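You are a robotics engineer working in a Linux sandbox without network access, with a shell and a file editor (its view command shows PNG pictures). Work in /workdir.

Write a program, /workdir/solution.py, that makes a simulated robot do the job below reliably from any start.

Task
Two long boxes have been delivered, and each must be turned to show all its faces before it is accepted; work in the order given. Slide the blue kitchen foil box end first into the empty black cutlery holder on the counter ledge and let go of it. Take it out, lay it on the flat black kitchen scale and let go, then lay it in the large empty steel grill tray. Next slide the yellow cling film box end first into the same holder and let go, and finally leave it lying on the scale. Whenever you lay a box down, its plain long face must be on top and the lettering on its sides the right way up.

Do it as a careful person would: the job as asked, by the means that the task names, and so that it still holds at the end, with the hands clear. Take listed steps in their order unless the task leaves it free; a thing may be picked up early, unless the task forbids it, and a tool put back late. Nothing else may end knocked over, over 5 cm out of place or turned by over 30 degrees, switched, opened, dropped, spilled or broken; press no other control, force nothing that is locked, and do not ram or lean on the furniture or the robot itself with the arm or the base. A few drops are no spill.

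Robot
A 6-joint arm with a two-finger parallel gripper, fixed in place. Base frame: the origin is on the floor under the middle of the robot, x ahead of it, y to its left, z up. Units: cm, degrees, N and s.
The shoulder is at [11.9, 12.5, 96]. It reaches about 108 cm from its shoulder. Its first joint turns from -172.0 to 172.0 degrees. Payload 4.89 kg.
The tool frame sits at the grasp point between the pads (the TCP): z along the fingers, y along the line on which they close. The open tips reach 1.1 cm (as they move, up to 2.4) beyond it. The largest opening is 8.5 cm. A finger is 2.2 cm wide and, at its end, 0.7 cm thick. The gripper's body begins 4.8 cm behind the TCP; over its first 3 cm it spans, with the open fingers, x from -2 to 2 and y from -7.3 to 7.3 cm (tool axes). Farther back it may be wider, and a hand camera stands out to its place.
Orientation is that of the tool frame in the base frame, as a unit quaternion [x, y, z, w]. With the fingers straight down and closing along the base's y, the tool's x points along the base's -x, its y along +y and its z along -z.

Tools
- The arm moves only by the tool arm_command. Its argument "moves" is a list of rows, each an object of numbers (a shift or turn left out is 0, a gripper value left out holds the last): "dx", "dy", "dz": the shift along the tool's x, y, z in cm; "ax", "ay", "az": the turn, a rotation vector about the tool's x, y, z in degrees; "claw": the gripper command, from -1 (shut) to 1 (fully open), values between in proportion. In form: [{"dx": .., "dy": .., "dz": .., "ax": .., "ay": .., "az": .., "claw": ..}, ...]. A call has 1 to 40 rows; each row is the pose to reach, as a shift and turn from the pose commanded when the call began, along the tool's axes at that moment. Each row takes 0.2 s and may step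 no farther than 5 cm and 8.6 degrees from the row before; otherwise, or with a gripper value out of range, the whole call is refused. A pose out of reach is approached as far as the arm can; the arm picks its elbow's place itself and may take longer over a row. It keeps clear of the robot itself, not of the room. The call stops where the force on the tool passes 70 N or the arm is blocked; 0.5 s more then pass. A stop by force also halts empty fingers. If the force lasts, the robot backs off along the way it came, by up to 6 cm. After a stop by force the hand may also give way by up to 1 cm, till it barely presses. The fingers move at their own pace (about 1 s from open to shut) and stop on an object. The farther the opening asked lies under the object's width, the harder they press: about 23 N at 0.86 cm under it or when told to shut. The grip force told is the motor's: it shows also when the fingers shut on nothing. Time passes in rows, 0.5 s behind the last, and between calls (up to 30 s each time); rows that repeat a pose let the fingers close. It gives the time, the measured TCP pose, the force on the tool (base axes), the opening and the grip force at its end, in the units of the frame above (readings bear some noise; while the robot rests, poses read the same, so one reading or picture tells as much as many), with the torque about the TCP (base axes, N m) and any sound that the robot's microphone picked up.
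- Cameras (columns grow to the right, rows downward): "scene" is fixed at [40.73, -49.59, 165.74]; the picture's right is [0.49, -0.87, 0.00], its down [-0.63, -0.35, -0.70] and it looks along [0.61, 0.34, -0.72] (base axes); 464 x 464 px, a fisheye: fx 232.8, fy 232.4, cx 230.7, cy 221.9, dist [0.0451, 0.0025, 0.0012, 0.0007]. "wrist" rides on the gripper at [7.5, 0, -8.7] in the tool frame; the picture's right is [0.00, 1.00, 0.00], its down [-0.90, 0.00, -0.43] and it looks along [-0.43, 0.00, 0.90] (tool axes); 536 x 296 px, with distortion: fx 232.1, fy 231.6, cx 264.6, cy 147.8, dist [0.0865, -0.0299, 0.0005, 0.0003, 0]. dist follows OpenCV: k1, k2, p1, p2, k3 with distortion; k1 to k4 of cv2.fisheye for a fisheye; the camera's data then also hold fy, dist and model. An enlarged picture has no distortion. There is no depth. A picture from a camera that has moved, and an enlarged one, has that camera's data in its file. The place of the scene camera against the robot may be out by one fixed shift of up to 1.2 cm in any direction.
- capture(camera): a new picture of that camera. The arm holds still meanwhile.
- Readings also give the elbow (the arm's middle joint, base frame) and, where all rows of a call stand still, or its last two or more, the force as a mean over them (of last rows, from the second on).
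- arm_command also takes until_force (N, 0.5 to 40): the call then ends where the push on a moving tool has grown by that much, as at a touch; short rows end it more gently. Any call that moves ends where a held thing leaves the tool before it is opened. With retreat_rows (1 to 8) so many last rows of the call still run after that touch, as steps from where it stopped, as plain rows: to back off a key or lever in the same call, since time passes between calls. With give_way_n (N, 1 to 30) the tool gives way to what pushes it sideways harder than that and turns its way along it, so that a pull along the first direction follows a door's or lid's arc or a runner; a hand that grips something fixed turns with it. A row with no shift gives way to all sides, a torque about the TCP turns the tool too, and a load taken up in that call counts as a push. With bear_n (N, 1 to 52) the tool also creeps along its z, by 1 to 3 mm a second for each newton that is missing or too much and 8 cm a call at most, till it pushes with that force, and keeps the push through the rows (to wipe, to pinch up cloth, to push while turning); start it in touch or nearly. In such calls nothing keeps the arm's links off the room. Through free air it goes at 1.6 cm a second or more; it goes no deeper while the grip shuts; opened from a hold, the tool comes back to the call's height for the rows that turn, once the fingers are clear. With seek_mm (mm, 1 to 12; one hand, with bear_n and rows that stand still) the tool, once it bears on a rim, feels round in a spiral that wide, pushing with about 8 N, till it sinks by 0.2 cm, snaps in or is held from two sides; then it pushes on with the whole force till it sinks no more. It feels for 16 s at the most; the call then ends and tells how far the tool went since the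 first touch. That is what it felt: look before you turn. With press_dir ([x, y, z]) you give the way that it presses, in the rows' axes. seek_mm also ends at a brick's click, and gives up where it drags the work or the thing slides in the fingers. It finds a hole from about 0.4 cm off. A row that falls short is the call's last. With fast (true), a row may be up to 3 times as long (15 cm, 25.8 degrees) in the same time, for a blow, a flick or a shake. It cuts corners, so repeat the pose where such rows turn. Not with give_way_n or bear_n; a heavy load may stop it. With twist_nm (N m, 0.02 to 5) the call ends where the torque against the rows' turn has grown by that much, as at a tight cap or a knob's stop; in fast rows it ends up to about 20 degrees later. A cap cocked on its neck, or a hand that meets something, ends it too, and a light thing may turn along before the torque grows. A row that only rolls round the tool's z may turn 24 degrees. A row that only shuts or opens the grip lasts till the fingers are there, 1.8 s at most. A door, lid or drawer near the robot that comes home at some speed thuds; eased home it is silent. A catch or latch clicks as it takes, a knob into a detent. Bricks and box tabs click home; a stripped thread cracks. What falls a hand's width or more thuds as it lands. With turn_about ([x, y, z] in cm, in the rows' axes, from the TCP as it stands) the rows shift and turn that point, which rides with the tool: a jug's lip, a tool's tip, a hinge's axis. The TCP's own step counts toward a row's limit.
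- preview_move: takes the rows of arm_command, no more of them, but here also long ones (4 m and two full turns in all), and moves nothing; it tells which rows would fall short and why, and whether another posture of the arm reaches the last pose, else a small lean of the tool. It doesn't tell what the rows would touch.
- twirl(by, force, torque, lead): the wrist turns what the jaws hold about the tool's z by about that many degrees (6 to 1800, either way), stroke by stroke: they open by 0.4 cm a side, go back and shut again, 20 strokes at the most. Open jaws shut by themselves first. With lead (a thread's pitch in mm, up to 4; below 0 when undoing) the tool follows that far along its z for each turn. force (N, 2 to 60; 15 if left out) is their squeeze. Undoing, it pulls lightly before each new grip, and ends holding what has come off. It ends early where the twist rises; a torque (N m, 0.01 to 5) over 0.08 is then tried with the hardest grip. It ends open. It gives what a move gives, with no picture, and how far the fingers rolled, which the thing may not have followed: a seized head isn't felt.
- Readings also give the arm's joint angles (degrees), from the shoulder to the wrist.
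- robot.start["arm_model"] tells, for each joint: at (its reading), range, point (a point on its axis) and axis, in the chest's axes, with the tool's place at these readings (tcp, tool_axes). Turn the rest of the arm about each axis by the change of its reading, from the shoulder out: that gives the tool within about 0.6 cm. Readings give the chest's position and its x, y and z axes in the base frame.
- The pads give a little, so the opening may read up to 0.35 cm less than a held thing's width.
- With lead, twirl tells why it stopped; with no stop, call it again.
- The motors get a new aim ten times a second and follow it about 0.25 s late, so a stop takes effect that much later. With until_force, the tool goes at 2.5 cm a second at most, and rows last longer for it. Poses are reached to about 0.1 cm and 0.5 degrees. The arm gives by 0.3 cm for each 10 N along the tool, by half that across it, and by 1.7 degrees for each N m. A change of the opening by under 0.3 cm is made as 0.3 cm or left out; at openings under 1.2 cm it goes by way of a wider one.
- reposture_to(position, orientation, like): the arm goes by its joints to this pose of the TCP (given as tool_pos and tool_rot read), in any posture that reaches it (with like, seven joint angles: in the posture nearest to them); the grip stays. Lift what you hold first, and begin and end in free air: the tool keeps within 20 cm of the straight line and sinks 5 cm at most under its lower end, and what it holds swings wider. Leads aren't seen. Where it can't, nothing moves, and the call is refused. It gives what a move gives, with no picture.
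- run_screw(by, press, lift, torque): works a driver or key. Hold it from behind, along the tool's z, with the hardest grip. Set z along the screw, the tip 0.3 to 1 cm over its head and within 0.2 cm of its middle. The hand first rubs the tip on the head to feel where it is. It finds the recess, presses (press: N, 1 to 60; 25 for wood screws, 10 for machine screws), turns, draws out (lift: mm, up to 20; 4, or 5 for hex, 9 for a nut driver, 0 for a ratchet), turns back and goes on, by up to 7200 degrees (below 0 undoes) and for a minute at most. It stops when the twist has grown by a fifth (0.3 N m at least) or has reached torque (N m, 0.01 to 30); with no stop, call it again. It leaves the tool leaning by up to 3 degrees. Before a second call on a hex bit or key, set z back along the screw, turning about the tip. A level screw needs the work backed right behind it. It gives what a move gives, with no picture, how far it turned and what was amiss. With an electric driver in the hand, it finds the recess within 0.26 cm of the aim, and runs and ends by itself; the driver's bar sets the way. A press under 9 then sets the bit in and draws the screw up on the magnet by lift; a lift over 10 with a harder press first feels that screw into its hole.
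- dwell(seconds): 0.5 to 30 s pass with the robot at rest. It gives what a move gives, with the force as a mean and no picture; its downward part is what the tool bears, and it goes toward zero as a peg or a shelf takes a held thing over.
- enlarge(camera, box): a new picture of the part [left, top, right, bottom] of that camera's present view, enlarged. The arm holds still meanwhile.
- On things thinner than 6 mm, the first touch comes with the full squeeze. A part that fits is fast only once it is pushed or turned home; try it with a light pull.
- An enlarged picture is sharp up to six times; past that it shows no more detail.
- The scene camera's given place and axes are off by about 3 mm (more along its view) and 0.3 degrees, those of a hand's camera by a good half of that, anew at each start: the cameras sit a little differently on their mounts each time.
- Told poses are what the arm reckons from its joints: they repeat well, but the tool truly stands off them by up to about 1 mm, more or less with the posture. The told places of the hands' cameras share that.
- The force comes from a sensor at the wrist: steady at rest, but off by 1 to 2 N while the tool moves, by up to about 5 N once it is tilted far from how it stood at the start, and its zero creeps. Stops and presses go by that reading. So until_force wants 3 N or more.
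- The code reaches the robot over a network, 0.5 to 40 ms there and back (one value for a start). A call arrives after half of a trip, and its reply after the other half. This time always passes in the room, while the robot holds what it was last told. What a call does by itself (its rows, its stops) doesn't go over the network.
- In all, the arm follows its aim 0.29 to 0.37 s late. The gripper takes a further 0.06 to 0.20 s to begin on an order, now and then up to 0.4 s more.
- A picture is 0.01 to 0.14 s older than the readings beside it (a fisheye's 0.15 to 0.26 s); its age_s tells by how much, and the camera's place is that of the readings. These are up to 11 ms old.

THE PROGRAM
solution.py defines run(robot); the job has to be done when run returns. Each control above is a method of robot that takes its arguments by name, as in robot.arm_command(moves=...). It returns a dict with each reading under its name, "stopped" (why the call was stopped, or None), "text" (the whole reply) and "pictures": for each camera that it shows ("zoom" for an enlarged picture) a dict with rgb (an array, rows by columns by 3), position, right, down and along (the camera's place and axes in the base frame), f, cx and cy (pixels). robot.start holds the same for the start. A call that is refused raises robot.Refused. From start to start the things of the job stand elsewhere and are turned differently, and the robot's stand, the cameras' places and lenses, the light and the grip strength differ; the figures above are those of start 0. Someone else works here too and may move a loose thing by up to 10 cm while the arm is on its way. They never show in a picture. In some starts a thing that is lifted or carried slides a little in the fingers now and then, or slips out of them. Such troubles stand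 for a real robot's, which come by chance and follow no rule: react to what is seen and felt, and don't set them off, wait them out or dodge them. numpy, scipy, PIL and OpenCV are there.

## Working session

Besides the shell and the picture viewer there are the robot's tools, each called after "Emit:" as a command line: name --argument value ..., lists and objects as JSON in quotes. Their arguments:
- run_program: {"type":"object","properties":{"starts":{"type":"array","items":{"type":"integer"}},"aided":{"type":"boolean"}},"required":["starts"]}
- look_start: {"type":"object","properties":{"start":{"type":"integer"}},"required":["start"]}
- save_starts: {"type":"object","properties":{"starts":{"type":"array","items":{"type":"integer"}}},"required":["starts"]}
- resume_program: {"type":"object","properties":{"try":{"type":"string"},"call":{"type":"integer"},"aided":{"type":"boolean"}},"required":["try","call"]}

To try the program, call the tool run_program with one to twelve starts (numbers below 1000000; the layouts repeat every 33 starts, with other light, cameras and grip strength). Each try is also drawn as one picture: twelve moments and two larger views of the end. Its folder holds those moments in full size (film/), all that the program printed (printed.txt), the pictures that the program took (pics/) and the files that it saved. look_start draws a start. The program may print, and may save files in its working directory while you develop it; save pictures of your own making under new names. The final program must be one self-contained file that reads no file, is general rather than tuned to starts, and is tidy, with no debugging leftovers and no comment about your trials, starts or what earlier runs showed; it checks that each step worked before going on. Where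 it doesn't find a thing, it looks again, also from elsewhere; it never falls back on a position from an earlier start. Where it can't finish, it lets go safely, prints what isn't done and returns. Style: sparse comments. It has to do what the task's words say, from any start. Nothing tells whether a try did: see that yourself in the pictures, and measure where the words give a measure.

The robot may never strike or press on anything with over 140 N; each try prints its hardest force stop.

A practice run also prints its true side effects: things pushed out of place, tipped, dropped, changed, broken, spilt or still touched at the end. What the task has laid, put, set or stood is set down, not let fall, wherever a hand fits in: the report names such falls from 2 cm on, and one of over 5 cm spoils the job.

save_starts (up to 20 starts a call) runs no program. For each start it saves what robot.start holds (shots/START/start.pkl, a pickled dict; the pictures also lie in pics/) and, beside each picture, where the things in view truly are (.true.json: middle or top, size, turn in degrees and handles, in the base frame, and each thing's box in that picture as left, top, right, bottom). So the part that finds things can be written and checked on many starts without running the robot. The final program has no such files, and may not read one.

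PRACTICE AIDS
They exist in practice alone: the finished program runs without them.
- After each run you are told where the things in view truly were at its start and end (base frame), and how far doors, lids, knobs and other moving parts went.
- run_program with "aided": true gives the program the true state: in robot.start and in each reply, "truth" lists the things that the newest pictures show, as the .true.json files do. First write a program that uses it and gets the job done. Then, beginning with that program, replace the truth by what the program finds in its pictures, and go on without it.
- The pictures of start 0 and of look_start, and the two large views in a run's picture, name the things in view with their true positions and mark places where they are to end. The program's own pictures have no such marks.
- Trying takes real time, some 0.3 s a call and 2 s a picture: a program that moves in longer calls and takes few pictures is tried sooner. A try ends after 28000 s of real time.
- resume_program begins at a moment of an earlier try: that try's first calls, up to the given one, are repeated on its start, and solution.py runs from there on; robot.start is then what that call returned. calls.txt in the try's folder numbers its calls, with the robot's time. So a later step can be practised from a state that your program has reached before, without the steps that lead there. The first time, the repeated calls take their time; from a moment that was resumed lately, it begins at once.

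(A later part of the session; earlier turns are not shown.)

View /workdir/runs/020_start1018/film.png

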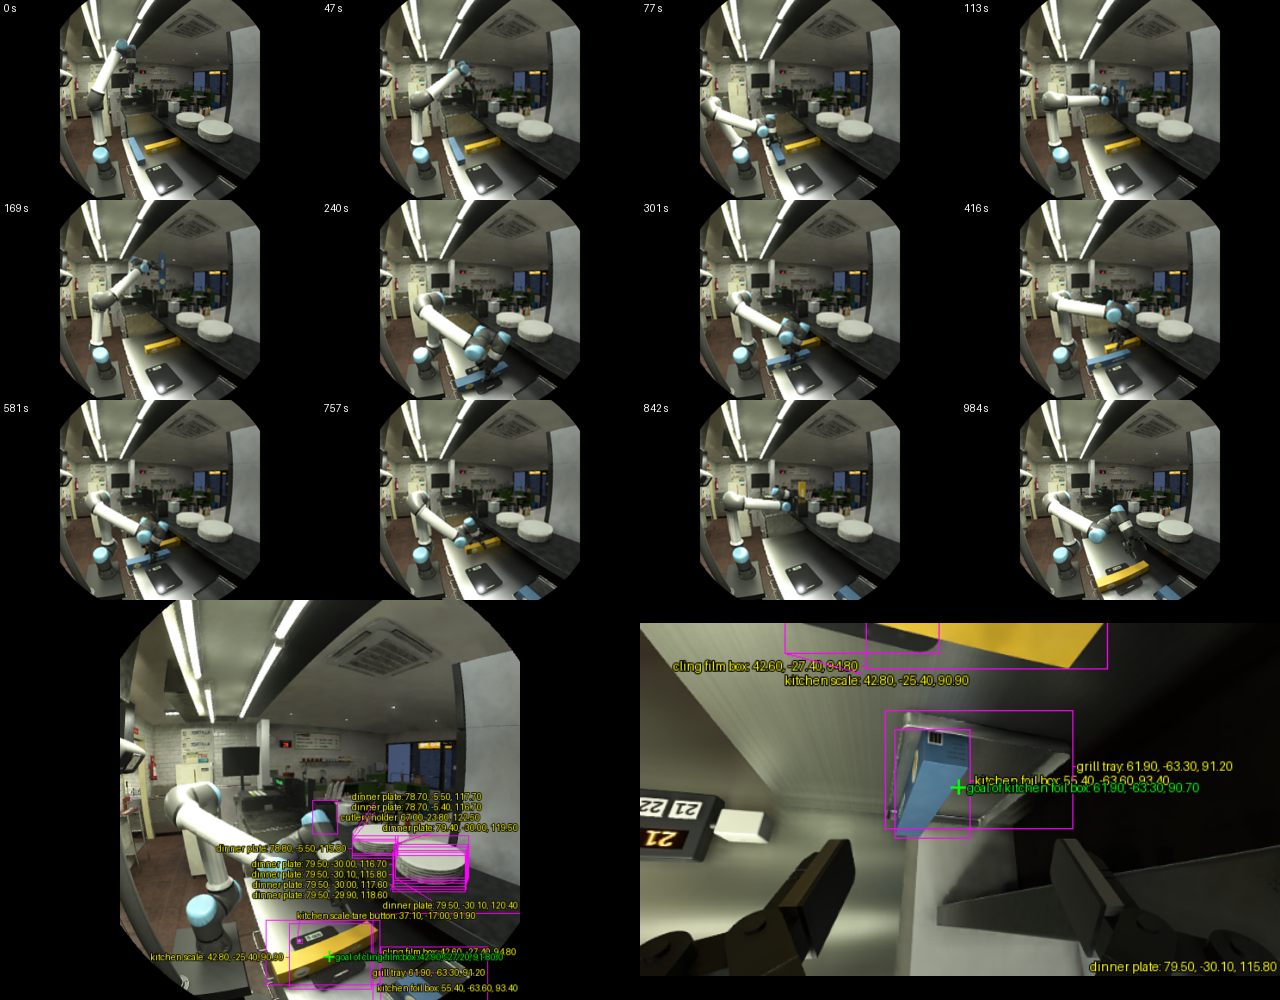

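```bash
cd /workdir; cat dev/p5_job.py
```

```text
# ---------------------------------------------------------------- where a box can rest

HALF_SIZES = {"blue": BOX, "yellow": BOX, "holder": HOLDER, "scale": SCALE, "tray": TRAY}
PAN, TARE_BUTTON = np.array([0, -1.8, 0.9]), np.array([-5.4, 8.6, 1.2])
TRAY_FLOOR, HOLDER_FLOOR = -0.85, -7.1
OPEN_SPOT = np.array([15.0, -28.0, COUNTER_Z + BOX[2]])
HALF_TURN = pose(rotvec=np.pi * Z)


def upright(box):
    return abs(box[2, 0]) > 0.7


def plumb(box):
    """A box standing like this one, but straight up and as high as on the holder's floor."""
    middle = (*box[:2, 3], LEDGE_Z + HOLDER[2] + HOLDER_FLOOR + BOX[0])
    return frame(middle, np.sign(box[2, 0]) * Z, box[:3, 2] * (1, 1, 0))


def resting_poses(place, T):
    """Box poses at a place that stands at T, each with a cost."""
    if place == "holder":
        return [(T @ pose((0, 0, HOLDER_FLOOR + BOX[0]), turn * DEG * Z) @ pose(rotvec=end * DEG * Y), 0)
                for turn in range(0, 360, 90) for end in (-90, 90)]
    if place == "tray":
        # The box is almost as long as the tray; it has the most play on the diagonal.
        return [(T @ pose((0, y, TRAY_FLOOR + BOX[2]), (end + turn) * DEG * Z), 0 if turn else 4 + abs(y) / 6)
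                for end in (0, 180) for turn, y in ((-27, 0), (27, 0), (0, 0), (0, -3), (0, 3), (0, -6), (0, 6))]
    if place == "scale":
        boxes = [(pose(PAN + BOX[2] * Z, turn * DEG * Z), 2 * np.sin(turn * DEG) ** 2) for turn in range(0, 360, 15)]
        return [(T @ box, cost) for box, cost in boxes if distance_to((box, BOX), TARE_BUTTON) > 3]
    return [(T @ pose((x, y, OPEN_SPOT[2]), turn * DEG * Z), abs(x - OPEN_SPOT[0]) / 10)
            for x in (9, 15, 21) for y in range(-98, -13, 7) for turn in range(0, 360, 30)]


def rests_at(box, place, T):
    """Whether the box is properly in or on a place that stands at T."""
    local = inv(T) @ box
    if place == "holder":
        return upright(box) and (abs(local[:2, 3]) < HOLDER[:2]).all()
    flat = box[2, 2] > np.cos(2.5 * DEG)
    if place == "scale":
        return flat and np.linalg.norm((local[:3, 3] - PAN)[:2]) < 3
    return flat and (abs(apply(local, SIGNS * BOX)[:, :2]) < TRAY[:2] + 1.5).all()


def box_room(box, solids):
    centres = apply(box, BOX_SPHERES[:, :3])
    return min((distance_to(solid, centres) - BOX_SPHERES[:, 3]).min() for solid in solids)


def body_points(T, half):
    return apply(T, np.array(list(itertools.product((-1, -0.9, 0, 0.9, 1), (-1, 1), (-0.5, 1)))) * half)


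def area_points(room, area, z):
    return apply(room, [(x, y, z) for x in np.linspace(*area[0], 4) for y in np.linspace(*area[1], 4)])


def backed_off(tools, distance):
    return tools @ pose((0, 0, -distance))


def lifts(box):
    """How far the box must rise straight up, and how much farther it should."""
    return (2 * HOLDER[2] + 3.5, 9.0) if upright(box) else (3.0, 4.0)


# ---------------------------------------------------------------- what the robot knows of the room

LEAST_SCORES = {"holder": 0.56, "scale": 0.25, "tray": 0.37, "blue": 0.35, "yellow": 0.35}
BOX_AREAS = [(((0, 55), (y - 45, y)), COUNTER_Z + BOX[2]) for y in (0, -38, -75)] + [(((35, 65), (-40, 5)), LEDGE_Z + 12)]


def still_at(name, pictures, T, best):
    """Whether the thing's edges show at T about as well as at the best fit."""
    there = fit_thing(name, pictures, T, 0.6)
    return there.seen > 0.3 and there.score > max(best.score - 0.08, 0.33, LEAST_SCORES[name] - 0.2 * (1 - there.seen))


class Scene:
    def __init__(self, arm):
        self.arm, self.room, self.cast = arm, None, 0.0
        self.fixed = [block(pose(), extents) for extents in MAST]
        self.things, self.measured, self.fallen = {}, set(), set()
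        self.held = self.grasp = self.seen_at = None

    def solids(self, *without):
        """The counter, the ledge, and then all else."""
        return self.fixed + [(T, HALF_SIZES[name]) for name, T in self.things.items()
                             if name not in (*without, self.held)]

    def screens(self, subject):
        return self.solids(subject, "scale", "tray")[1:]

    def space(self):
        solids = self.solids()
        if self.room is not None and "holder" not in self.measured:
            solids.append(block(self.room, (*KINDS["holder"].area, (LEDGE_Z, LEDGE_Z + 2 * HOLDER[2]))))
        return Space(solids, 2 * BOX[1], self.grasp) if self.held else Space(solids)

    def go(self, goal):
        """Goes to the tool pose; False if there is no free way."""
        way = find_path(self.space(), self.arm.aim, goal, self.room)
        if way is not None and not self.arm.follow(way, 0.7 if self.held else 1.0):
            self.check_grip()
            raise Setback("the arm was stopped on its way")
        return way is not None

    def views(self, colour, pictures):
        return [(picture, colour_planes(picture, colour, self.cast)) for picture in pictures]

    def picture(self, subject):
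        picture = self.arm.picture().behind(self.screens(subject))
        if not self.held:
            return picture
        self.check_grasp(picture)
        return picture.behind([(self.arm.tool @ inv(self.grasp), BOX + 0.4)])

    def fit_held(self, picture, swing=0):
        tool = self.arm.tool
        return fit_box(self.views(self.held, [picture]), tool @ pose(rotvec=swing * DEG * Y) @ self.seen_at,
                       (0, 0.2, 1.3, 0, 5 * DEG, 0.7 * DEG), up=tool[:3, 2])

    def check_grip(self):
        if self.held and not self.arm.gripping:
            raise Setback("the box slipped out of the fingers")

    def check_grasp(self, picture):
        """Measures how far the held box has sunk or tilted in the fingers since it was last seen there."""
        self.check_grip()
        tool, fit = self.arm.tool, self.fit_held(picture)
        if fit.score < 0.5:
            swung = best_of(self.fit_held(picture, swing) for swing in (-40, -20, 20, 40))
            fit = swung if swung.score > max(fit.score + 0.15, 0.5) else fit
        box = tool @ self.seen_at
        distance, angle = gap(box, fit.pose)
        if fit.score > 0.4 and (distance > 0.4 or angle > 2 * DEG):
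            self.grasp, self.seen_at = inv(fit.pose) @ box @ self.grasp, inv(tool) @ fit.pose

    def look(self, points, subject, pictures, screens=()):
        """Adds a picture of the points from another side; False if there is no way to one."""
        tools = viewpoints(points, self.space(), self.screens(subject) + list(screens), self.arm.aim,
                           self.room[:3, 0], [picture.eye for picture in pictures[-3:]])
        arrived = any(self.go(tool) for tool in tools[:6])
        if arrived:
            pictures.append(self.picture(subject))
        return arrived

    def survey(self):
        arm, pictures = self.arm, []
        start = arm.aim[:3, 3]
        if start[2] < 140:
            arm.line(shifted(arm.aim, (143 - start[2]) * Z), 1.0)
            arm.line(shifted(arm.aim, start * (1, 1, 0) * min(42 / np.hypot(*start[:2]) - 1, 0)), 1.0)
        order = -1 if np.arctan2(start[1], start[0]) > 10 * DEG else 1
        for turns in ((-35, 10, 55)[::order], (32, -12, -58)):
            for turn in turns:
                if self.go(pose(rotvec=turn * DEG * Z) @ frame((42, 0, 145), -X, -Z)):
                    pictures.append(arm.picture())
            fit = find_room(pictures)
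            if fit.score > 0.55:
                break
        else:
            raise Setback("the counter was not found")
        self.room, self.cast = fit.pose, neutral_warmth(pictures, fit.pose)
        self.fixed = furniture(self.room) + self.fixed
        pictures = [picture.behind(self.fixed[1:]) for picture in pictures]
        for name in ("blue", "yellow", "scale", "tray"):
            fit = self.find(name, pictures, None)
            if fit.score > LEAST_SCORES[name]:
                self.things[name] = fit.pose
        # What is needed only later is checked from close up now too, since it is in the way from the first move on.
        for name in ("tray", "scale", "yellow"):
            with contextlib.suppress(Setback):
                self.locate(name)
        self.measured.clear()

    def level(self, box):
        """A box lying like this one on what is under its middle."""
        floor = COUNTER_Z
        for T, half in self.solids("blue", "yellow", "holder"):
            top = T[2, 3] + (TRAY_FLOOR if half is TRAY else half[2])
            if floor < top < box[2, 3] and (abs(apply(inv(T), box[:3, 3])) < half)[:2].all():
                floor = top
        return pose((*box[:2, 3], floor + BOX[2]), yaw_of(box) * Z)

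    def find(self, name, pictures, guess):
        if name in KINDS:
            fit = find_thing(name, pictures, self.room, guess)
            if guess is None or name in self.measured:
                return fit
            anywhere = find_thing(name, pictures, self.room)
            return anywhere if anywhere.score > fit.score + 0.03 else fit
        views = self.views(name, pictures)
        if guess is None:
            fits = [fit_lying(views, self.level(T)) for floor in (COUNTER_Z, LEDGE_Z)[:1 + (name in self.fallen)]
                    for T in lying_candidates(views, apply(self.room, (25, -55, 0)), 60, floor + BOX[2] + 1)]
            if name in self.fallen:
                fits.append(fit_standing(views, resting_poses("holder", self.things["holder"])[0][0]))
            return best_of(fit for fit in fits if fit.seen > 0.3)
        if upright(guess):
            return fit_standing(views, plumb(guess))
        starts = lying_candidates(views, guess[:3, 3], 14, guess[2, 3] + 1) + [guess]
        fit = best_of(fit_lying(views, self.level(T)) for T in starts)
        if len(views) > 1:
            propped = fit_box(views, fit.pose, (1, 1, 2, 6 * DEG, 6 * DEG, 2 * DEG))
            fit = propped if propped.score > fit.score + 0.17 else fit
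        alike = [fit.pose @ end @ roll for end in (pose(), HALF_TURN) for roll in ROLLS]
        return fit._replace(pose=min(alike, key=lambda T: gap(T, guess)[1]))

    def locate(self, name):
        """Looks until a view confirms where the thing is; searches its whole area when it is not there."""
        guess, kind, pictures = self.things.get(name), KINDS.get(name), []
        known = guess if kind and name in self.measured else None
        areas = itertools.cycle([(kind.area, kind.base + 2 * kind.half[2])] if kind else BOX_AREAS)
        for _ in range(9):
            points = area_points(self.room, *next(areas)) if guess is None else body_points(guess, HALF_SIZES[name])
            if not self.look(points, name, pictures):
                guess = None
                continue
            fit = self.find(name, pictures[-2:], guess)
            if known is not None and still_at(name, pictures[-2:], known, fit):
                self.things[name] = known
                self.measured.add(name)
                return
            self.measured.discard(name)
            if fit.score < LEAST_SCORES[name]:
                guess = guess if len(pictures) < 2 + (known is not None) else None
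                continue
            distance, angle = (np.inf, 0) if guess is None else gap(guess, fit.pose)
            guess = self.things[name] = fit.pose
            if len(pictures) > 1 and distance < 1.5 and angle < 5 * DEG:
                if not kind:
                    self.read_faces(name, pictures[-2:])
                self.measured.add(name)
                return
        raise Setback(f"the {name} was not found")

    def read_faces(self, colour, pictures):
        """Tells from the logos where the plain face is; after a fall it looks until it has seen one."""
        box = self.things[colour]
        sides = apply(box if upright(box) else self.level(box), [(x, y, 0) for x in (-14, -7, 7, 14) for y in (-3, 3)])
        for _ in range(3):
            votes = roll_votes(self.views(colour, pictures), box)
            if votes.max() > 0.6:
                self.things[colour] = box @ ROLLS[votes.argmax()]
                break
            if colour not in self.fallen or not self.look(sides, colour, pictures, [(box, BOX)]):
                break
        self.fallen.discard(colour)


# ---------------------------------------------------------------- choosing grasps

def handling_costs(scene, colour, box, grasps):
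    """How awkward each grasp is for taking up or putting down the box at this pose."""
    space = Space(scene.solids(colour, "tray"))
    tools, (lift, spare) = box @ grasps, np.outer(lifts(box), Z)
    needed = space.clearance([tools, backed_off(tools, 6.5), shifted(tools, lift), shifted(tools, lift / 2)]).min(0)
    costs = np.where(needed > 0.8, 4 * np.maximum(1.5 - needed, 0), np.inf)
    fine = np.isfinite(costs)
    wanted = space.clearance([backed_off(tools[fine], 13), shifted(tools[fine], lift + spare)])
    costs[fine] += 0.4 * np.clip(4 - wanted, 0, 5).sum(0)
    return costs


def plan_move(scene, colour, box, place):
    """The best grasp and resting pose that take the box to the place; None if there are none."""
    if scene.held:
        grasps, costs, starts = scene.grasp[None], np.zeros(1), scene.arm.aim[None]
    else:
        faces = ROLLS if place == "holder" else ROLLS[:1]
        grasps = np.concatenate([roll @ GRASPS for roll in faces])
        costs = np.tile(GRASP_COSTS, len(faces)) + handling_costs(scene, colour, box, grasps)
        keep = np.argsort(costs)[:min(np.isfinite(costs).sum(), 20 if place == "counter" else 200)]
        grasps, costs, starts = grasps[keep], costs[keep], box @ grasps[keep]
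    best, least = None, np.inf
    for goal, cost in resting_poses(place, scene.things.get(place, scene.room)):
        room = box_room(goal, scene.solids(colour, place)[2:])
        if room < 1 or not len(grasps):
            continue
        if place == "holder":
            # It should stand with its plain face, or else with a face next to that, within reach.
            cost += min(penalty for roll, penalty in zip(ROLLS, (0, 30, 60, 30))
                        if penalty == 60 or np.isfinite(handling_costs(scene, colour, goal @ roll, GRASPS[::3])).any())
        travel = np.linalg.norm((joints_for(goal @ grasps) - joints_for(starts)) * JOINT_SWEEP, axis=1)
        total = costs + handling_costs(scene, colour, goal, grasps) + np.nan_to_num(travel) / 80
        total += cost + max(3.5 - room, 0)
        if total.min() < least:
            best, least = (grasps[total.argmin()], goal), total.min()
    return best


def plan_slide(scene, colour, place):
    """A hold, a shift along the counter and whether to grip, that bring a hemmed-in box into the open."""
    box, space = scene.things[colour], Space(scene.solids(colour))
    level, others = scene.level(box), scene.solids(colour)[2:]
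    best, least = None, np.inf
    for turn, length in itertools.product(range(0, 360, 45), (5, 9, 13)):
        shift = length * (level @ pose(rotvec=turn * DEG * Z))[:3, 0]
        end = apply(inv(scene.room), level[:3, 3] + shift)
        room = min(box_room(shifted(level, shift * t), others) for t in (0.25, 0.5, 0.75, 1))
        if end[0] < min(8, apply(inv(scene.room), level[:3, 3])[0] - 0.5) or room < min(box_room(level, others), 1) - 0.3:
            continue
        cost = np.linalg.norm(end - OPEN_SPOT) / 3 + length / 8
        cost += 8 * (plan_move(scene, colour, shifted(box, shift), place) is None)
        holds = [(level @ DRAGS, DRAG_COSTS / 3, shift, True)]
        if turn in (90, 270):
            rakes = (level @ HALF_TURN if turn == 90 else level) @ RAKES
            holds.append((rakes, RAKE_COSTS + 1, shift * (1 + RAKE_GAP / length), False))
        for tools, costs, stroke, grip in holds:
            ends = shifted(tools, stroke)
            free = space.clearance([tools, backed_off(tools, 6.5), shifted(tools, stroke / 2), ends,
                                    backed_off(ends, 6.5)]).min(0)
            total = cost + costs + np.where(free > 0.4, 4 * np.maximum(1.5 - free, 0), np.inf)
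            if total.min() < least:
                best, least = (inv(box) @ tools[total.argmin()], stroke, grip), total.min()
    return best


def free_run(space, tool, direction, longest, margin=2.5):
    """The tool pose as far along the direction as there is room."""
    way = np.array([shifted(tool, direction * d) for d in np.arange(0, longest + 0.1, 0.5)])
    room = space.clearance(way)
    tight = room < np.minimum(np.maximum.accumulate(room) - 0.3, margin)
    return way[max(np.argmax(tight) - 1, 0) if tight.any() else -1]


# ---------------------------------------------------------------- handling the boxes

FLAT_GRIP = 2 * BOX[1] + 0.12
FORCE_SENSOR = 13.0
SEATING_PLAY = {"holder": 8, "scale": 1.3, "tray": 0.65, "counter": 4}


class Job(Scene):
    def __init__(self, robot):
        super().__init__(Arm(robot))
        self.squeeze, self.doubts, self.put_at = 5.3, 0, {}

    def stand_off(self, colour, tool):
        space, back = Space(self.solids(colour, "tray")), -tool[:3, 2]
        return free_run(space, free_run(space, tool, back, 6.5, 0.3), back, 6.5)

    def raised(self, box):
        lift, spare = lifts(box)
        return free_run(Space(self.solids()), shifted(box @ self.grasp, lift * Z), Z, spare)

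    def recheck(self, colour):
        """Looks at the box once more from just before it."""
        box, picture = self.things[colour], self.picture(colour)
        views = self.views(colour, [picture])
        if upright(box):
            close = fit_box(views, box, (0, 0.5, 0.5, 3 * DEG, 2 * DEG, 2 * DEG))._replace(pose=box)
        else:
            close = fit_box(views, box, (0, 0.4, 0, 0, 0, DEG))
        wide = self.find(colour, [picture], box)
        aside = np.linalg.norm((inv(box) @ wide.pose)[1:3, 3]) > 1 or gap(box, wide.pose)[1] > 4 * DEG
        if self.doubts < 3 and (close.score < 0.15 or aside and wide.score > close.score + 0.08):
            self.doubts += 1
            raise Setback(f"the {colour} box has moved")
        if close.score > 0.45:
            self.things[colour] = close.pose

    def reach_for(self, colour, hold):
        self.measured.discard(colour)
        self.put_at.pop(colour, None)
        if not self.go(self.stand_off(colour, self.things[colour] @ hold)):
            raise Setback(f"there is no way to the {colour} box")
        for short, pace, force in ((5.5, 0.12, 10), (0, 0.08, 6)):
            self.recheck(colour)
            goal = backed_off(self.things[colour] @ hold, short)
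            if Space(self.solids(colour, "tray")).clearance([goal])[0] < -0.3:
                raise Setback(f"there is no room for the hand at the {colour} box")
            if not self.arm.line(goal, pace, until_force=force):
                raise Setback(f"the hand met something on its way to the {colour} box")
        self.doubts = 0

    def grip(self, colour):
        """Shuts the pads flat on the box, firmly enough to carry it but not so hard as to dent it."""
        arm = self.arm
        arm.open_to(self.squeeze)
        if arm.width > FLAT_GRIP:
            # The knuckles are on its edges, so it is nearer than was thought.
            arm.open_to(OPEN)
            arm.line(backed_off(arm.aim, 0.8))
            self.things[colour] = shifted(self.things[colour], -0.8 * arm.aim[:3, 2])
            arm.open_to(self.squeeze)
        for _ in range(2):
            if not arm.gripping or arm.width > FLAT_GRIP:
                raise Setback("the fingers did not get a flat grip")
            force = arm.reading["grip_force"]
            wanted = np.clip(arm.width - (arm.width - self.squeeze) * 23 / force, 5.0, 5.5)
            if abs(force - 23) < 3 or abs(wanted - self.squeeze) < 0.05:
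                return
            if wanted > self.squeeze - 0.29:
                arm.open_to(arm.width + 0.4)
            self.squeeze = wanted
            arm.open_to(wanted)

    def let_go(self, colour):
        self.arm.open_to(OPEN)
        self.held = self.grasp = None
        if self.space().clearance([self.arm.aim])[0] < 3:
            self.arm.line(self.stand_off(colour, self.arm.aim), 0.4)

    def slide(self, colour, place):
        plan = plan_slide(self, colour, place)
        if plan is None:
            raise Setback(f"the {colour} box is out of reach")
        hold, stroke, grip = plan
        self.reach_for(colour, hold)
        if grip:
            self.grip(colour)
        before = self.arm.tool
        self.arm.line(shifted(self.arm.aim, stroke), 0.12, until_force=20)
        moved = (self.arm.tool - before)[:3, 3] * (1, 1, 0)
        self.things[colour] = shifted(self.things[colour], moved - unit(moved) * RAKE_GAP * (not grip))
        self.let_go(colour)

    def pick(self, colour, grasp):
        """Takes the box up; False if it sat badly in the fingers and was put back."""
        arm = self.arm
        self.reach_for(colour, grasp)
        empty = arm.load()
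        self.grip(colour)
        box = self.things[colour]
        self.held, self.grasp, self.seen_at = colour, inv(box) @ arm.tool, inv(arm.tool) @ box
        if not upright(box):
            fit = self.fit_held(arm.picture())
            self.seen_at = inv(arm.tool) @ (fit.pose if fit.score > 0.45 else box)
        self.lift(box)
        self.picture(colour)
        if upright(box):
            return True
        distance, angle = gap(grasp, self.grasp)
        if angle < 8 * DEG:
            self.balance(*arm.load() - empty)
        steady, central = distance < 1.2 and angle < 8 * DEG, abs(self.grasp[0, 3]) < 4.5
        if not (steady and central):
            print(f"the {colour} box sits badly in the fingers and is put back")
            self.put(None, self.things[colour])
        if steady and not central:
            self.measured.add(colour)
        return steady and central

    def balance(self, force, torque):
        """Corrects where along its length the box is held, from the line of its weight."""
        if force[2] > -2.5:
            return
        tool = self.arm.tool
        box, stem = tool @ inv(self.grasp), FORCE_SENSOR * tool[:3, 2]
        weight_at = tool[:3, 3] - stem + np.cross(Z, 100 * torque + np.cross(stem, force)) / force[2]
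        error = (weight_at - box[:3, 3]) @ unit(box[:3, 0] * (1, 1, 0))
        if abs(error) > 2.5:
            self.grasp = pose(-error * X) @ self.grasp
            self.seen_at = self.seen_at @ pose(error * X)
            self.things[self.held] = self.things[self.held] @ pose(error * X)

    def lift(self, box):
        if not self.arm.line(self.raised(box), 0.3):
            self.check_grip()
            raise Setback("the box could not be lifted")

    def lower(self, goal):
        """Lowers the box until it meets something; False if it meets nothing."""
        arm, last = self.arm, np.inf
        for height, pace in ((2.5, 0.12), (-1.5, 0.05)):
            while not arm.line(shifted(goal, height * Z), pace, until_force=5):
                above = arm.tool[2, 3] - goal[2, 3]
                if above < 0.45 or above > last - 0.4 or not arm.gripping:
                    return True
                last = above
        return False

    def put(self, place, goal):
        arm, colour = self.arm, self.held
        if place is not None:
            if not self.go(self.raised(goal)):
                raise Setback(f"there is no way to the {place}")
            self.picture(colour)
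        arm.line(self.raised(goal))
        touched = self.lower(goal @ self.grasp)
        if not upright(goal):
            self.picture(colour)
        box = arm.tool @ inv(self.grasp)
        above, tilted = box[2, 3] - goal[2, 3], place == "tray" and abs(box[2, 0]) > 2.3 * DEG
        if place and (not touched or tilted or above > SEATING_PLAY[place]):
            if tilted:
                # The high end is on the rim, so the box reaches farther that way than was thought.
                self.grasp = pose((-0.7 * np.sign(box[2, 0]), 0, 0)) @ self.grasp
            self.measured.discard(place)
            self.lift(goal)
            raise Setback(f"the box did not seat at the {place}")
        self.things[colour], self.put_at[colour] = shifted(box, -above * Z), place
        self.let_go(colour)

    def deliver(self, place):
        """Takes the held box to the place; False if its grasp does not allow that."""
        if place in KINDS:
            self.locate(place)
        plan = plan_move(self, self.held, None, place)
        if plan is not None:
            self.put(place, plan[1])
        return plan is not None

    def set_aside(self):
        colour, origin = self.held, self.things[self.held]
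        if not self.deliver("counter") and self.go(self.raised(origin)):
            self.put(None, origin)
        self.measured.discard(colour)

    def advance(self, colour, place):
        """Makes the next move that brings the box nearer to resting at the place."""
        box = self.things[colour]
        off_counter = upright(box) or self.level(box)[2, 3] > OPEN_SPOT[2]
        by_way_of = place if box[2, 2] > 0.7 else "holder"
        for target in dict.fromkeys((place, "counter" if off_counter else place, by_way_of)):
            if target in KINDS and target not in self.measured:
                self.locate(target)
            plan = plan_move(self, colour, box, target)
            if plan is not None:
                if self.pick(colour, plan[0]):
                    self.deliver(target)
                return
        self.slide(colour, by_way_of)

    def done(self, colour, place):
        for name in HALF_SIZES:
            if name not in self.things:
                self.locate(name)
        if colour not in self.measured:
            self.locate(colour)
        if self.put_at.get(colour) != place:
            return False
        self.locate(place)
        return rests_at(self.things[colour], place, self.things[place])

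    def recover(self, colour):
        if self.held and self.arm.gripping:
            return
        if self.held:
            box = self.arm.tool @ inv(self.grasp)
            self.things[colour] = plumb(box) if rests_at(box, "holder", self.things["holder"]) else self.level(box)
            self.fallen.add(colour)
        self.measured.discard(colour)
        self.let_go(colour)

    def complete(self, colour, place):
        misses = 0
        for _ in range(14):
            try:
                if self.held:
                    misses += 1
                    if misses % 2 == 0 or not self.deliver(place):
                        self.set_aside()
                elif self.done(colour, place):
                    return
                else:
                    self.advance(colour, place)
            except Setback as setback:
                print(f"{colour} box to the {place}: {setback}")
                self.recover(colour)
        raise Setback("too many setbacks")

    def give_up(self):
        """Puts down a box that is still held, if need be on whatever is under it."""
        with contextlib.suppress(Setback):
            if self.held:
                self.set_aside()
        with contextlib.suppress(Setback):
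            if self.held and self.arm.gripping:
                self.arm.line(shifted(self.arm.aim, (COUNTER_Z - self.arm.aim[2, 3]) * Z), 0.12, until_force=5)
            if self.held:
                self.let_go(self.held)


STEPS = (("blue", "holder"), ("blue", "scale"), ("blue", "tray"), ("yellow", "holder"), ("yellow", "scale"))


def run(robot):
    job, steps = Job(robot), list(STEPS)
    try:
        job.survey()
        while steps:
            job.complete(*steps[0])
            steps.pop(0)
        steps = [("blue", "tray")]
        job.measured.discard("blue")
        job.complete(*steps[0])
    except Setback as setback:
        job.give_up()
        undone = ", ".join(f"{colour} box to the {place}" for colour, place in steps)
        print(f"Giving up: {setback}. Not done: {undone}")
```

Emit:
run_program --starts '[1023,1024,1025,1026,1028,1029,1030,1031,1032,1033]'

```text
start 1023: the program ran to its end; ended at 494 s after 245 calls; force stops 0; side effects: none; picture: runs/021_start1023/film.png
truly, at the start (base frame, cm): kitchen foil box middle [27.8, 41.5, 93.0], turned 134.0 degrees; cutlery holder middle [46.9, 67.0, 122.5], turned 60.0 degrees; kitchen scale pan top [58.4, 21.1, 91.8], turned -136.0 degrees; grill tray middle [81.4, -6.1, 91.2], turned 145.0 degrees; cling film box middle [37.2, 63.0, 93.0], turned 12.0 degrees
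truly, at the end (base frame, cm): kitchen foil box middle [81.6, -6.2, 93.4], turned -8.0 degrees; cutlery holder middle [46.9, 67.0, 122.5], turned 60.0 degrees; grill tray middle [81.4, -6.1, 91.2], turned 145.0 degrees; cling film box middle [58.5, 20.6, 94.8], turned -137.0 degrees; dinner plate middle [86.4, 36.5, 115.8], turned 13.0 degrees
truly, parts that move: order bar 21 key slides from 0 (shut) to 3 (open) mm: -0 at the start, -0 to -0 on the way, -0 at the end; kitchen scale tare button slides from 0 (shut) to 2 (open) mm: -0 at the start, -0 to -0 on the way, -0 at the end; top wrapping bench drawer slides from 0 (shut) to 352 (open) mm: 0 at the start, 0 to 0 on the way, 0 at the end; right pizza warmer door slides from 0 (shut) to 350 (open) mm: 0 at the start, 0 to 0 on the way, 0 at the end; order bar 22 key slides from 0 (shut) to 3 (open) mm: -0 at the start, -0 to -0 on the way, -0 at the end; order bar 23 key slides from 0 (shut) to 3 (open) mm: -0 at the start, -0 to -0 on the way, -0 at the end
blue box to the holder: the blue box has moved

start 1024: the program ran to its end; ended at 496 s after 235 calls; force stops 0; side effects: none; picture: runs/021_start1024/film.png
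truly, at the start (base frame, cm): kitchen foil box middle [45.3, 15.3, 93.0], turned -85.0 degrees; cutlery holder middle [75.3, 21.1, 122.5], turned 46.0 degrees; kitchen scale pan top [50.0, -19.4, 91.8], turned -175.0 degrees; grill tray middle [55.8, -65.8, 91.2], turned -100.0 degrees; cling film box middle [63.8, 14.8, 93.0], turned 108.0 degrees
truly, at the end (base frame, cm): kitchen foil box middle [55.5, -65.4, 93.4], turned 107.0 degrees; cutlery holder middle [75.3, 21.1, 122.5], turned 46.0 degrees; kitchen scale pan top [50.0, -19.4, 91.8], turned -175.0 degrees; grill tray middle [55.8, -65.8, 91.2], turned -100.0 degrees; cling film box middle [49.8, -19.4, 94.8], turned 4.0 degrees
truly, parts that move: order bar 21 key slides from 0 (shut) to 3 (open) mm: -0 at the start, -0 to -0 on the way, -0 at the end; order bar 22 key slides from 0 (shut) to 3 (open) mm: -0 at the start, -0 to -0 on the way, -0 at the end; kitchen scale tare button slides from 0 (shut) to 2 (open) mm: -0 at the start, -0 to -0 on the way, -0 at the end; right pizza warmer door slides from 0 (shut) to 350 (open) mm: 0 at the start, 0 to 0 on the way, 0 at the end

start 1025: the program ran to its end; ended at 515 s after 238 calls; force stops 0; side effects: none; picture: runs/021_start1025/film.png
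truly, at the start (base frame, cm): kitchen foil box middle [36.3, -17.1, 93.0], turned 44.0 degrees; cutlery holder middle [69.8, -41.7, 122.5], turned -142.0 degrees; kitchen scale pan top [15.9, -47.6, 91.8], turned 134.0 degrees; grill tray middle [7.6, -79.4, 91.2], turned 151.0 degrees; cling film box middle [51.2, -33.8, 93.0], turned -41.0 degrees
truly, at the end (base frame, cm): kitchen foil box middle [7.5, -79.0, 93.4], turned -56.0 degrees; cutlery holder middle [69.8, -41.7, 122.5], turned -142.0 degrees; kitchen scale pan top [15.9, -47.6, 91.8], turned 134.0 degrees; grill tray middle [7.6, -79.4, 91.2], turned 151.0 degrees; cling film box middle [15.9, -48.0, 94.8], turned 133.0 degrees; kitchen scale middle [17.2, -46.4, 90.9], turned 134.0 degrees; dinner plate middle [38.5, -83.1, 115.8], turned -77.0 degrees; dinner plate middle [38.5, -83.1, 116.7], turned 16.0 degrees; dinner plate middle [38.6, -83.1, 117.6], turned -180.0 degrees; dinner plate middle [38.6, -83.1, 118.6], turned 172.0 degrees; dinner plate middle [38.5, -83.1, 119.5], turned -131.0 degrees; dinner plate middle [38.5, -83.2, 120.4], turned -106.0 degrees; dinner plate middle [56.2, -66.1, 117.7], turned 176.0 degrees; dinner plate middle [56.3, -66.2, 115.8], turned -100.0 degrees; dinner plate middle [56.3, -66.1, 116.7], turned 38.0 degrees; dinner plate middle [56.2, -66.2, 118.6], turned 177.0 degrees
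truly, parts that move: kitchen scale tare button slides from 0 (shut) to 2 (open) mm: -0 at the start, -0 to -0 on the way, -0 at the end; top wrapping bench drawer slides from 0 (shut) to 352 (open) mm: 0 at the start, 0 to 0 on the way, 0 at the end

start 1026: the program ran to its end; ended at 579 s after 296 calls; force stops 0; side effects: cling box broken; picture: runs/021_start1026/film.png
truly, at the start (base frame, cm): kitchen foil box middle [32.0, 12.3, 93.0], turned 93.0 degrees; cutlery holder middle [80.7, 18.5, 122.5], turned 96.0 degrees; kitchen scale pan top [42.4, -22.7, 91.8], turned -174.0 degrees; grill tray middle [64.7, -60.5, 91.2], turned -129.0 degrees; cling film box middle [56.7, 15.2, 93.0], turned -154.0 degrees
truly, at the end (base frame, cm): kitchen foil box middle [64.4, -60.5, 93.4], turned -156.0 degrees; cutlery holder middle [80.7, 18.5, 122.5], turned 96.0 degrees; grill tray middle [64.7, -60.5, 91.2], turned -129.0 degrees; cling film box middle [41.9, -22.7, 94.8], turned 5.0 degrees; dinner plate middle [82.6, -27.0, 119.5], turned -79.0 degrees; dinner plate middle [82.7, -27.1, 120.4], turned -54.0 degrees; dinner plate middle [82.6, -26.9, 118.6], turned -136.0 degrees; dinner plate middle [82.7, -27.0, 117.6], turned -128.0 degrees; dinner plate middle [82.6, -27.0, 116.7], turned 68.0 degrees; dinner plate middle [82.6, -27.1, 115.8], turned -25.0 degrees; kitchen scale middle [42.2, -20.9, 90.9], turned -174.0 degrees; dinner plate middle [80.2, -2.6, 118.6], turned -131.0 degrees; dinner plate middle [80.2, -2.6, 120.4], turned 134.0 degrees; dinner plate middle [80.2, -2.6, 119.5], turned -101.0 degrees; dinner plate middle [80.2, -2.6, 117.7], turned -132.0 degrees; dinner plate middle [80.3, -2.5, 116.7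], turned 89.0 degrees
truly, parts that move: kitchen scale tare button slides from 0 (shut) to 2 (open) mm: -0 at the start, -0 to -0 on the way, -0 at the end; top wrapping bench drawer slides from 0 (shut) to 352 (open) mm: 0 at the start, 0 to 0 on the way, 0 at the end
the yellow box sits badly in the fingers and is put back

start 1028: the program ran to its end; ended at 454 s after 218 calls; force stops 0; side effects: none; picture: runs/021_start1028/film.png
truly, at the start (base frame, cm): kitchen foil box middle [40.4, 7.3, 93.0], turned 92.0 degrees; cutlery holder middle [76.2, 22.2, 122.5], turned -170.0 degrees; kitchen scale pan top [49.7, -28.2, 91.8], turned -178.0 degrees; grill tray middle [56.2, -58.8, 91.2], turned -93.0 degrees; cling film box middle [60.8, -0.5, 93.0], turned -34.0 degrees
truly, at the end (base frame, cm): kitchen foil box middle [55.7, -58.8, 93.4], turned 113.0 degrees; cutlery holder middle [76.2, 22.2, 122.5], turned -170.0 degrees; kitchen scale pan top [49.7, -28.2, 91.8], turned -178.0 degrees; grill tray middle [56.2, -58.8, 91.2], turned -93.0 degrees; cling film box middle [49.3, -28.3, 94.8], turned -178.0 degrees; dinner plate middle [86.3, -30.6, 120.4], turned -58.0 degrees; dinner plate middle [86.2, -30.5, 119.5], turned -82.0 degrees; dinner plate middle [86.3, -30.4, 118.6], turned -139.0 degrees; dinner plate middle [86.3, -30.4, 117.6], turned -132.0 degrees; dinner plate middle [86.3, -30.5, 116.7], turned 64.0 degrees; dinner plate middle [86.3, -30.5, 115.8], turned -29.0 degrees; kitchen scale middle [49.6, -26.4, 90.9], turned -178.0 degrees
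truly, parts that move: order bar 21 key slides from 0 (shut) to 3 (open) mm: -0 at the start, -0 to -0 on the way, -0 at the end; kitchen scale tare button slides from 0 (shut) to 2 (open) mm: -0 at the start, -0 to -0 on the way, -0 at the end; top wrapping bench drawer slides from 0 (shut) to 352 (open) mm: 0 at the start, 0 to 0 on the way, 0 at the end; order bar 22 key slides from 0 (shut) to 3 (open) mm: -0 at the start, -0 to -0 on the way, -0 at the end; order bar 23 key slides from 0 (shut) to 3 (open) mm: -0 at the start, -0 to -0 on the way, -0 at the end; order bar 24 key slides from 0 (shut) to 3 (open) mm: -0 at the start, -0 to -0 on the way, -0 at the end

start 1029: the program ran to its end; ended at 460 s after 219 calls; force stops 0; side effects: none; picture: runs/021_start1029/film.png
truly, at the start (base frame, cm): kitchen foil box middle [41.9, -18.1, 93.0], turned 50.0 degrees; cutlery holder middle [72.1, -41.1, 122.5], turned -63.0 degrees; kitchen scale pan top [24.9, -50.6, 91.8], turned 140.0 degrees; grill tray middle [11.1, -77.1, 91.2], turned -52.0 degrees; cling film box middle [52.8, -41.7, 93.0], turned -60.0 degrees
truly, at the end (base frame, cm): kitchen foil box middle [11.2, -76.7, 93.4], turned -79.0 degrees; cutlery holder middle [72.1, -41.1, 122.5], turned -63.0 degrees; kitchen scale pan top [24.9, -50.6, 91.8], turned 140.0 degrees; grill tray middle [11.1, -77.1, 91.2], turned -52.0 degrees; cling film box middle [24.8, -50.6, 94.8], turned 139.0 degrees; dinner plate middle [44.0, -84.6, 115.8], turned -71.0 degrees; dinner plate middle [44.0, -84.6, 116.7], turned 22.0 degrees; dinner plate middle [43.9, -84.5, 119.5], turned -124.0 degrees; dinner plate middle [44.0, -84.6, 117.6], turned -174.0 degrees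; dinner plate middle [44.0, -84.5, 118.6], turned 178.0 degrees; dinner plate middle [43.9, -84.7, 120.4], turned -100.0 degrees; kitchen scale middle [26.1, -49.3, 90.9], turned 140.0 degrees
truly, parts that move: kitchen scale tare button slides from 0 (shut) to 2 (open) mm: -0 at the start, -0 to -0 on the way, -0 at the end; top wrapping bench drawer slides from 0 (shut) to 352 (open) mm: 0 at the start, 0 to 0 on the way, 0 at the end; right pizza warmer door slides from 0 (shut) to 350 (open) mm: 0 at the start, 0 to 0 on the way, 0 at the end

start 1030: the program ran to its end; ended at 460 s after 217 calls; force stops 0; side effects: none; picture: runs/021_start1030/film.png
truly, at the start (base frame, cm): kitchen foil box middle [34.1, 13.6, 93.0], turned 95.0 degrees; cutlery holder middle [84.9, 19.1, 122.5], turned 95.0 degrees; kitchen scale pan top [44.9, -21.5, 91.8], turned -175.0 degrees; grill tray middle [61.3, -52.6, 91.2], turned 72.0 degrees; cling film box middle [56.5, 9.4, 93.0], turned 145.0 degrees
truly, at the end (base frame, cm): kitchen foil box middle [61.5, -52.8, 93.4], turned -135.0 degrees; cutlery holder middle [84.9, 19.1, 122.5], turned 95.0 degrees; kitchen scale pan top [44.9, -21.5, 91.8], turned -175.0 degrees; grill tray middle [61.3, -52.6, 91.2], turned 72.0 degrees; cling film box middle [45.0, -21.5, 94.8], turned 4.0 degrees; dinner plate middle [86.0, -26.6, 120.4], turned -55.0 degrees; dinner plate middle [85.9, -26.4, 119.5], turned -80.0 degrees; dinner plate middle [86.0, -26.4, 118.6], turned -137.0 degrees; dinner plate middle [86.0, -26.4, 117.6], turned -129.0 degrees; dinner plate middle [86.0, -26.4, 116.7], turned 67.0 degrees; dinner plate middle [86.0, -26.5, 115.8], turned -26.0 degrees;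 kitchen scale middle [44.7, -19.7, 90.9], turned -175.0 degrees
truly, parts that move: order bar 21 key slides from 0 (shut) to 3 (open) mm: -0 at the start, -0 to -0 on the way, -0 at the end; order bar 22 key slides from 0 (shut) to 3 (open) mm: -0 at the start, -0 to -0 on the way, -0 at the end; kitchen scale tare button slides from 0 (shut) to 2 (open) mm: -0 at the start, -0 to -0 on the way, -0 at the end; top wrapping bench drawer slides from 0 (shut) to 352 (open) mm: 0 at the start, 0 to 0 on the way, 0 at the end

start 1031: the program ran to its end; ended at 448 s after 222 calls; force stops 0; side effects: none; picture: runs/021_start1031/film.png
truly, at the start (base frame, cm): kitchen foil box middle [40.9, 16.8, 93.0], turned 100.0 degrees; cutlery holder middle [79.4, 25.3, 122.5], turned -64.0 degrees; kitchen scale pan top [48.0, -20.5, 91.8], turned -178.0 degrees; grill tray middle [54.2, -61.3, 91.2], turned 159.0 degrees; cling film box middle [55.9, 15.1, 93.0], turned -91.0 degrees
truly, at the end (base frame, cm): kitchen foil box middle [53.9, -61.3, 93.4], turned -49.0 degrees; cutlery holder middle [79.4, 25.3, 122.5], turned -64.0 degrees; kitchen scale pan top [48.0, -20.5, 91.8], turned -178.0 degrees; grill tray middle [54.2, -61.3, 91.2], turned 159.0 degrees; cling film box middle [47.0, -20.5, 94.8], turned -178.0 degrees; order bar 21 key middle [22.2, -79.5, 93.8], slid to -0.0 (shut 0.0, open 0.3); order bar 22 key middle [17.0, -79.7, 93.8], slid to -0.0 (shut 0.0, open 0.3)
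truly, parts that move: order bar 21 key slides from 0 (shut) to 3 (open) mm: -0 at the start, -0 to -0 on the way, -0 at the end; kitchen scale tare button slides from 0 (shut) to 2 (open) mm: -0 at the start, -0 to -0 on the way, -0 at the end; top wrapping bench drawer slides from 0 (shut) to 352 (open) mm: 0 at the start, 0 to 0 on the way, 0 at the end; order bar 22 key slides from 0 (shut) to 3 (open) mm: -0 at the start, -0 to -0 on the way, -0 at the end

start 1032: the program ran to its end; ended at 516 s after 232 calls; force stops 0; side effects: none; picture: runs/021_start1032/film.png
truly, at the start (base frame, cm): kitchen foil box middle [49.8, 15.1, 93.0], turned 88.0 degrees; cutlery holder middle [79.9, 20.3, 122.5], turned -96.0 degrees; kitchen scale pan top [55.1, -23.1, 91.8], turned 178.0 degrees; grill tray middle [49.8, -72.2, 91.2], turned -177.0 degrees; cling film box middle [68.9, 19.0, 93.0], turned 120.0 degrees
truly, at the end (base frame, cm): kitchen foil box middle [49.4, -71.8, 93.4], turned -24.0 degrees; cutlery holder middle [79.9, 20.3, 122.5], turned -96.0 degrees; grill tray middle [49.8, -72.2, 91.2], turned -177.0 degrees; cling film box middle [55.0, -23.1, 94.8], turned 177.0 degrees; order bar 21 key middle [18.4, -80.2, 93.8], slid to -0.0 (shut 0.0, open 0.3); order bar 22 key middle [13.3, -80.1, 93.8], slid to -0.0 (shut 0.0, open 0.3)
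truly, parts that move: order bar 21 key slides from 0 (shut) to 3 (open) mm: -0 at the start, -0 to -0 on the way, -0 at the end; order bar 22 key slides from 0 (shut) to 3 (open) mm: -0 at the start, -0 to -0 on the way, -0 at the end; kitchen scale tare button slides from 0 (shut) to 2 (open) mm: -0 at the start, -0 to -0 on the way, -0 at the end; top wrapping bench drawer slides from 0 (shut) to 352 (open) mm: 0 at the start, 0 to 0 on the way, 0 at the end

start 1033: the program ran to its end; ended at 569 s after 269 calls; force stops 0; side effects: none; picture: runs/021_start1033/film.png
truly, at the start (base frame, cm): kitchen foil box middle [35.4, 9.3, 93.0], turned 78.0 degrees; cutlery holder middle [84.2, 9.7, 122.5], turned 92.0 degrees; kitchen scale pan top [46.7, -34.6, 91.8], turned -178.0 degrees; grill tray middle [48.4, -62.8, 91.2], turned -177.0 degrees; cling film box middle [61.1, 6.1, 93.0], turned -179.0 degrees
truly, at the end (base frame, cm): kitchen foil box middle [48.5, -62.8, 93.4], turned 156.0 degrees; cutlery holder middle [84.2, 9.7, 122.5], turned 92.0 degrees; kitchen scale pan top [46.7, -34.6, 91.8], turned -178.0 degrees; grill tray middle [48.4, -62.8, 91.2], turned -177.0 degrees; cling film box middle [46.5, -34.6, 94.8], turned 2.0 degrees; order bar 21 key middle [18.0, -88.3, 93.8], slid to -0.0 (shut 0.0, open 0.3); order bar 22 key middle [12.8, -88.5, 93.8], slid to -0.0 (shut 0.0, open 0.3); kitchen scale middle [46.7, -32.8, 90.9], turned -178.0 degrees
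truly, parts that move: kitchen scale tare button slides from 0 (shut) to 2 (open) mm: -0 at the start, -0 to -0 on the way, -0 at the end; top wrapping bench drawer slides from 0 (shut) to 352 (open) mm: 0 at the start, 0 to 0 on the way, 0 at the end; right pizza warmer door slides from 0 (shut) to 350 (open) mm: 0 at the start, 0 to 0 on the way, 0 at the end; order bar 21 key slides from 0 (shut) to 3 (open) mm: -0 at the start, -0 to -0 on the way, -0 at the end; order bar 22 key slides from 0 (shut) to 3 (open) mm: -0 at the start, -0 to -0 on the way, -0 at the end
blue box to the holder: the blue box has moved
```

```bash
cd /workdir; md5sum solution.py; cat runs/021_start1026/printed.txt; sed -n '135,260p' runs/021_start1026/calls.txt | cut -c1-220
```

```text
5013ae1a46af7e475532c890e04e02d0  solution.py
the yellow box sits badly in the fingers and is put back
135 275.7 s arm_command
136 275.7 s capture
137 277.6 s arm_command
138 278.4 s arm_command
139 281.4 s arm_command
140 287.2 s arm_command
141 287.2 s capture
142 290.1 s arm_command
143 290.2 s capture
144 292.9 s arm_command
145 292.9 s capture
146 298.4 s arm_command
147 298.5 s capture
148 302.9 s arm_command
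149 302.9 s capture
150 308.8 s arm_command
151 308.9 s capture
152 313.7 s arm_command
153 313.7 s capture
154 319.0 s arm_command
155 320.0 s dwell
156 321.1 s dwell
157 322.1 s dwell
158 323.1 s dwell
159 324.1 s dwell
160 325.9 s arm_command
161 326.7 s arm_command
162 326.7 s capture
163 329.2 s arm_command
164 329.2 s capture
165 330.3 s dwell
166 331.3 s dwell
167 332.3 s dwell
168 333.3 s dwell
169 334.3 s dwell
170 343.5 s arm_command
171 343.5 s capture
172 345.3 s arm_command
173 345.3 s capture
174 351.9 s arm_command
175 351.9 s capture
176 353.6 s arm_command
177 356.9 s arm_command
178 360.8 s arm_command
179 360.8 s capture
180 362.5 s arm_command
181 363.3 s arm_command
182 366.3 s arm_command
183 370.0 s arm_command
184 370.0 s capture
185 372.8 s arm_command
186 372.9 s capture
187 378.3 s arm_command
188 378.3 s capture
189 383.2 s arm_command
190 383.2 s capture
191 388.5 s arm_command
192 389.5 s dwell
193 390.5 s dwell
194 391.5 s dwell
195 392.5 s dwell
196 393.6 s dwell
197 395.4 s arm_command
198 396.2 s arm_command
199 396.2 s capture
200 398.7 s arm_command
201 398.7 s capture
202 399.8 s dwell
203 400.8 s dwell
204 401.8 s dwell
205 402.8 s dwell
206 403.8 s dwell
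207 405.6 s arm_command
208 408.9 s arm_command
209 412.8 s arm_command
210 412.8 s capture
211 414.7 s arm_command
212 415.5 s arm_command
213 418.5 s arm_command
214 422.0 s arm_command
215 422.0 s capture
216 426.3 s arm_command
217 426.3 s capture
218 429.7 s arm_command
219 429.8 s capture
220 434.6 s arm_command
221 434.6 s capture
222 440.0 s arm_command
223 441.0 s dwell
224 442.0 s dwell
225 443.0 s dwell
226 444.0 s dwell
227 445.1 s dwell
228 446.9 s arm_command
229 447.7 s arm_command
230 449.1 s arm_command
231 449.9 s arm_command
232 451.5 s arm_command
233 452.3 s arm_command
234 452.3 s capture
235 454.8 s arm_command
236 454.8 s capture
237 455.9 s dwell
238 456.9 s dwell
239 457.9 s dwell
240 458.9 s dwell
241 459.9 s dwell
242 466.6 s arm_command
243 466.6 s capture
244 470.7 s arm_command
245 470.7 s capture
246 472.2 s arm_command
247 478.4 s arm_command
248 484.6 s arm_command
249 487.6 s arm_command
250 489.0 s arm_command
251 490.6 s arm_command
252 491.4 s arm_command
253 494.4 s arm_command
254 496.6 s arm_command
255 496.7 s capture
256 499.2 s arm_command
257 499.2 s capture
258 501.9 s arm_command
259 501.9 s capture
260 505.4 s arm_command
```

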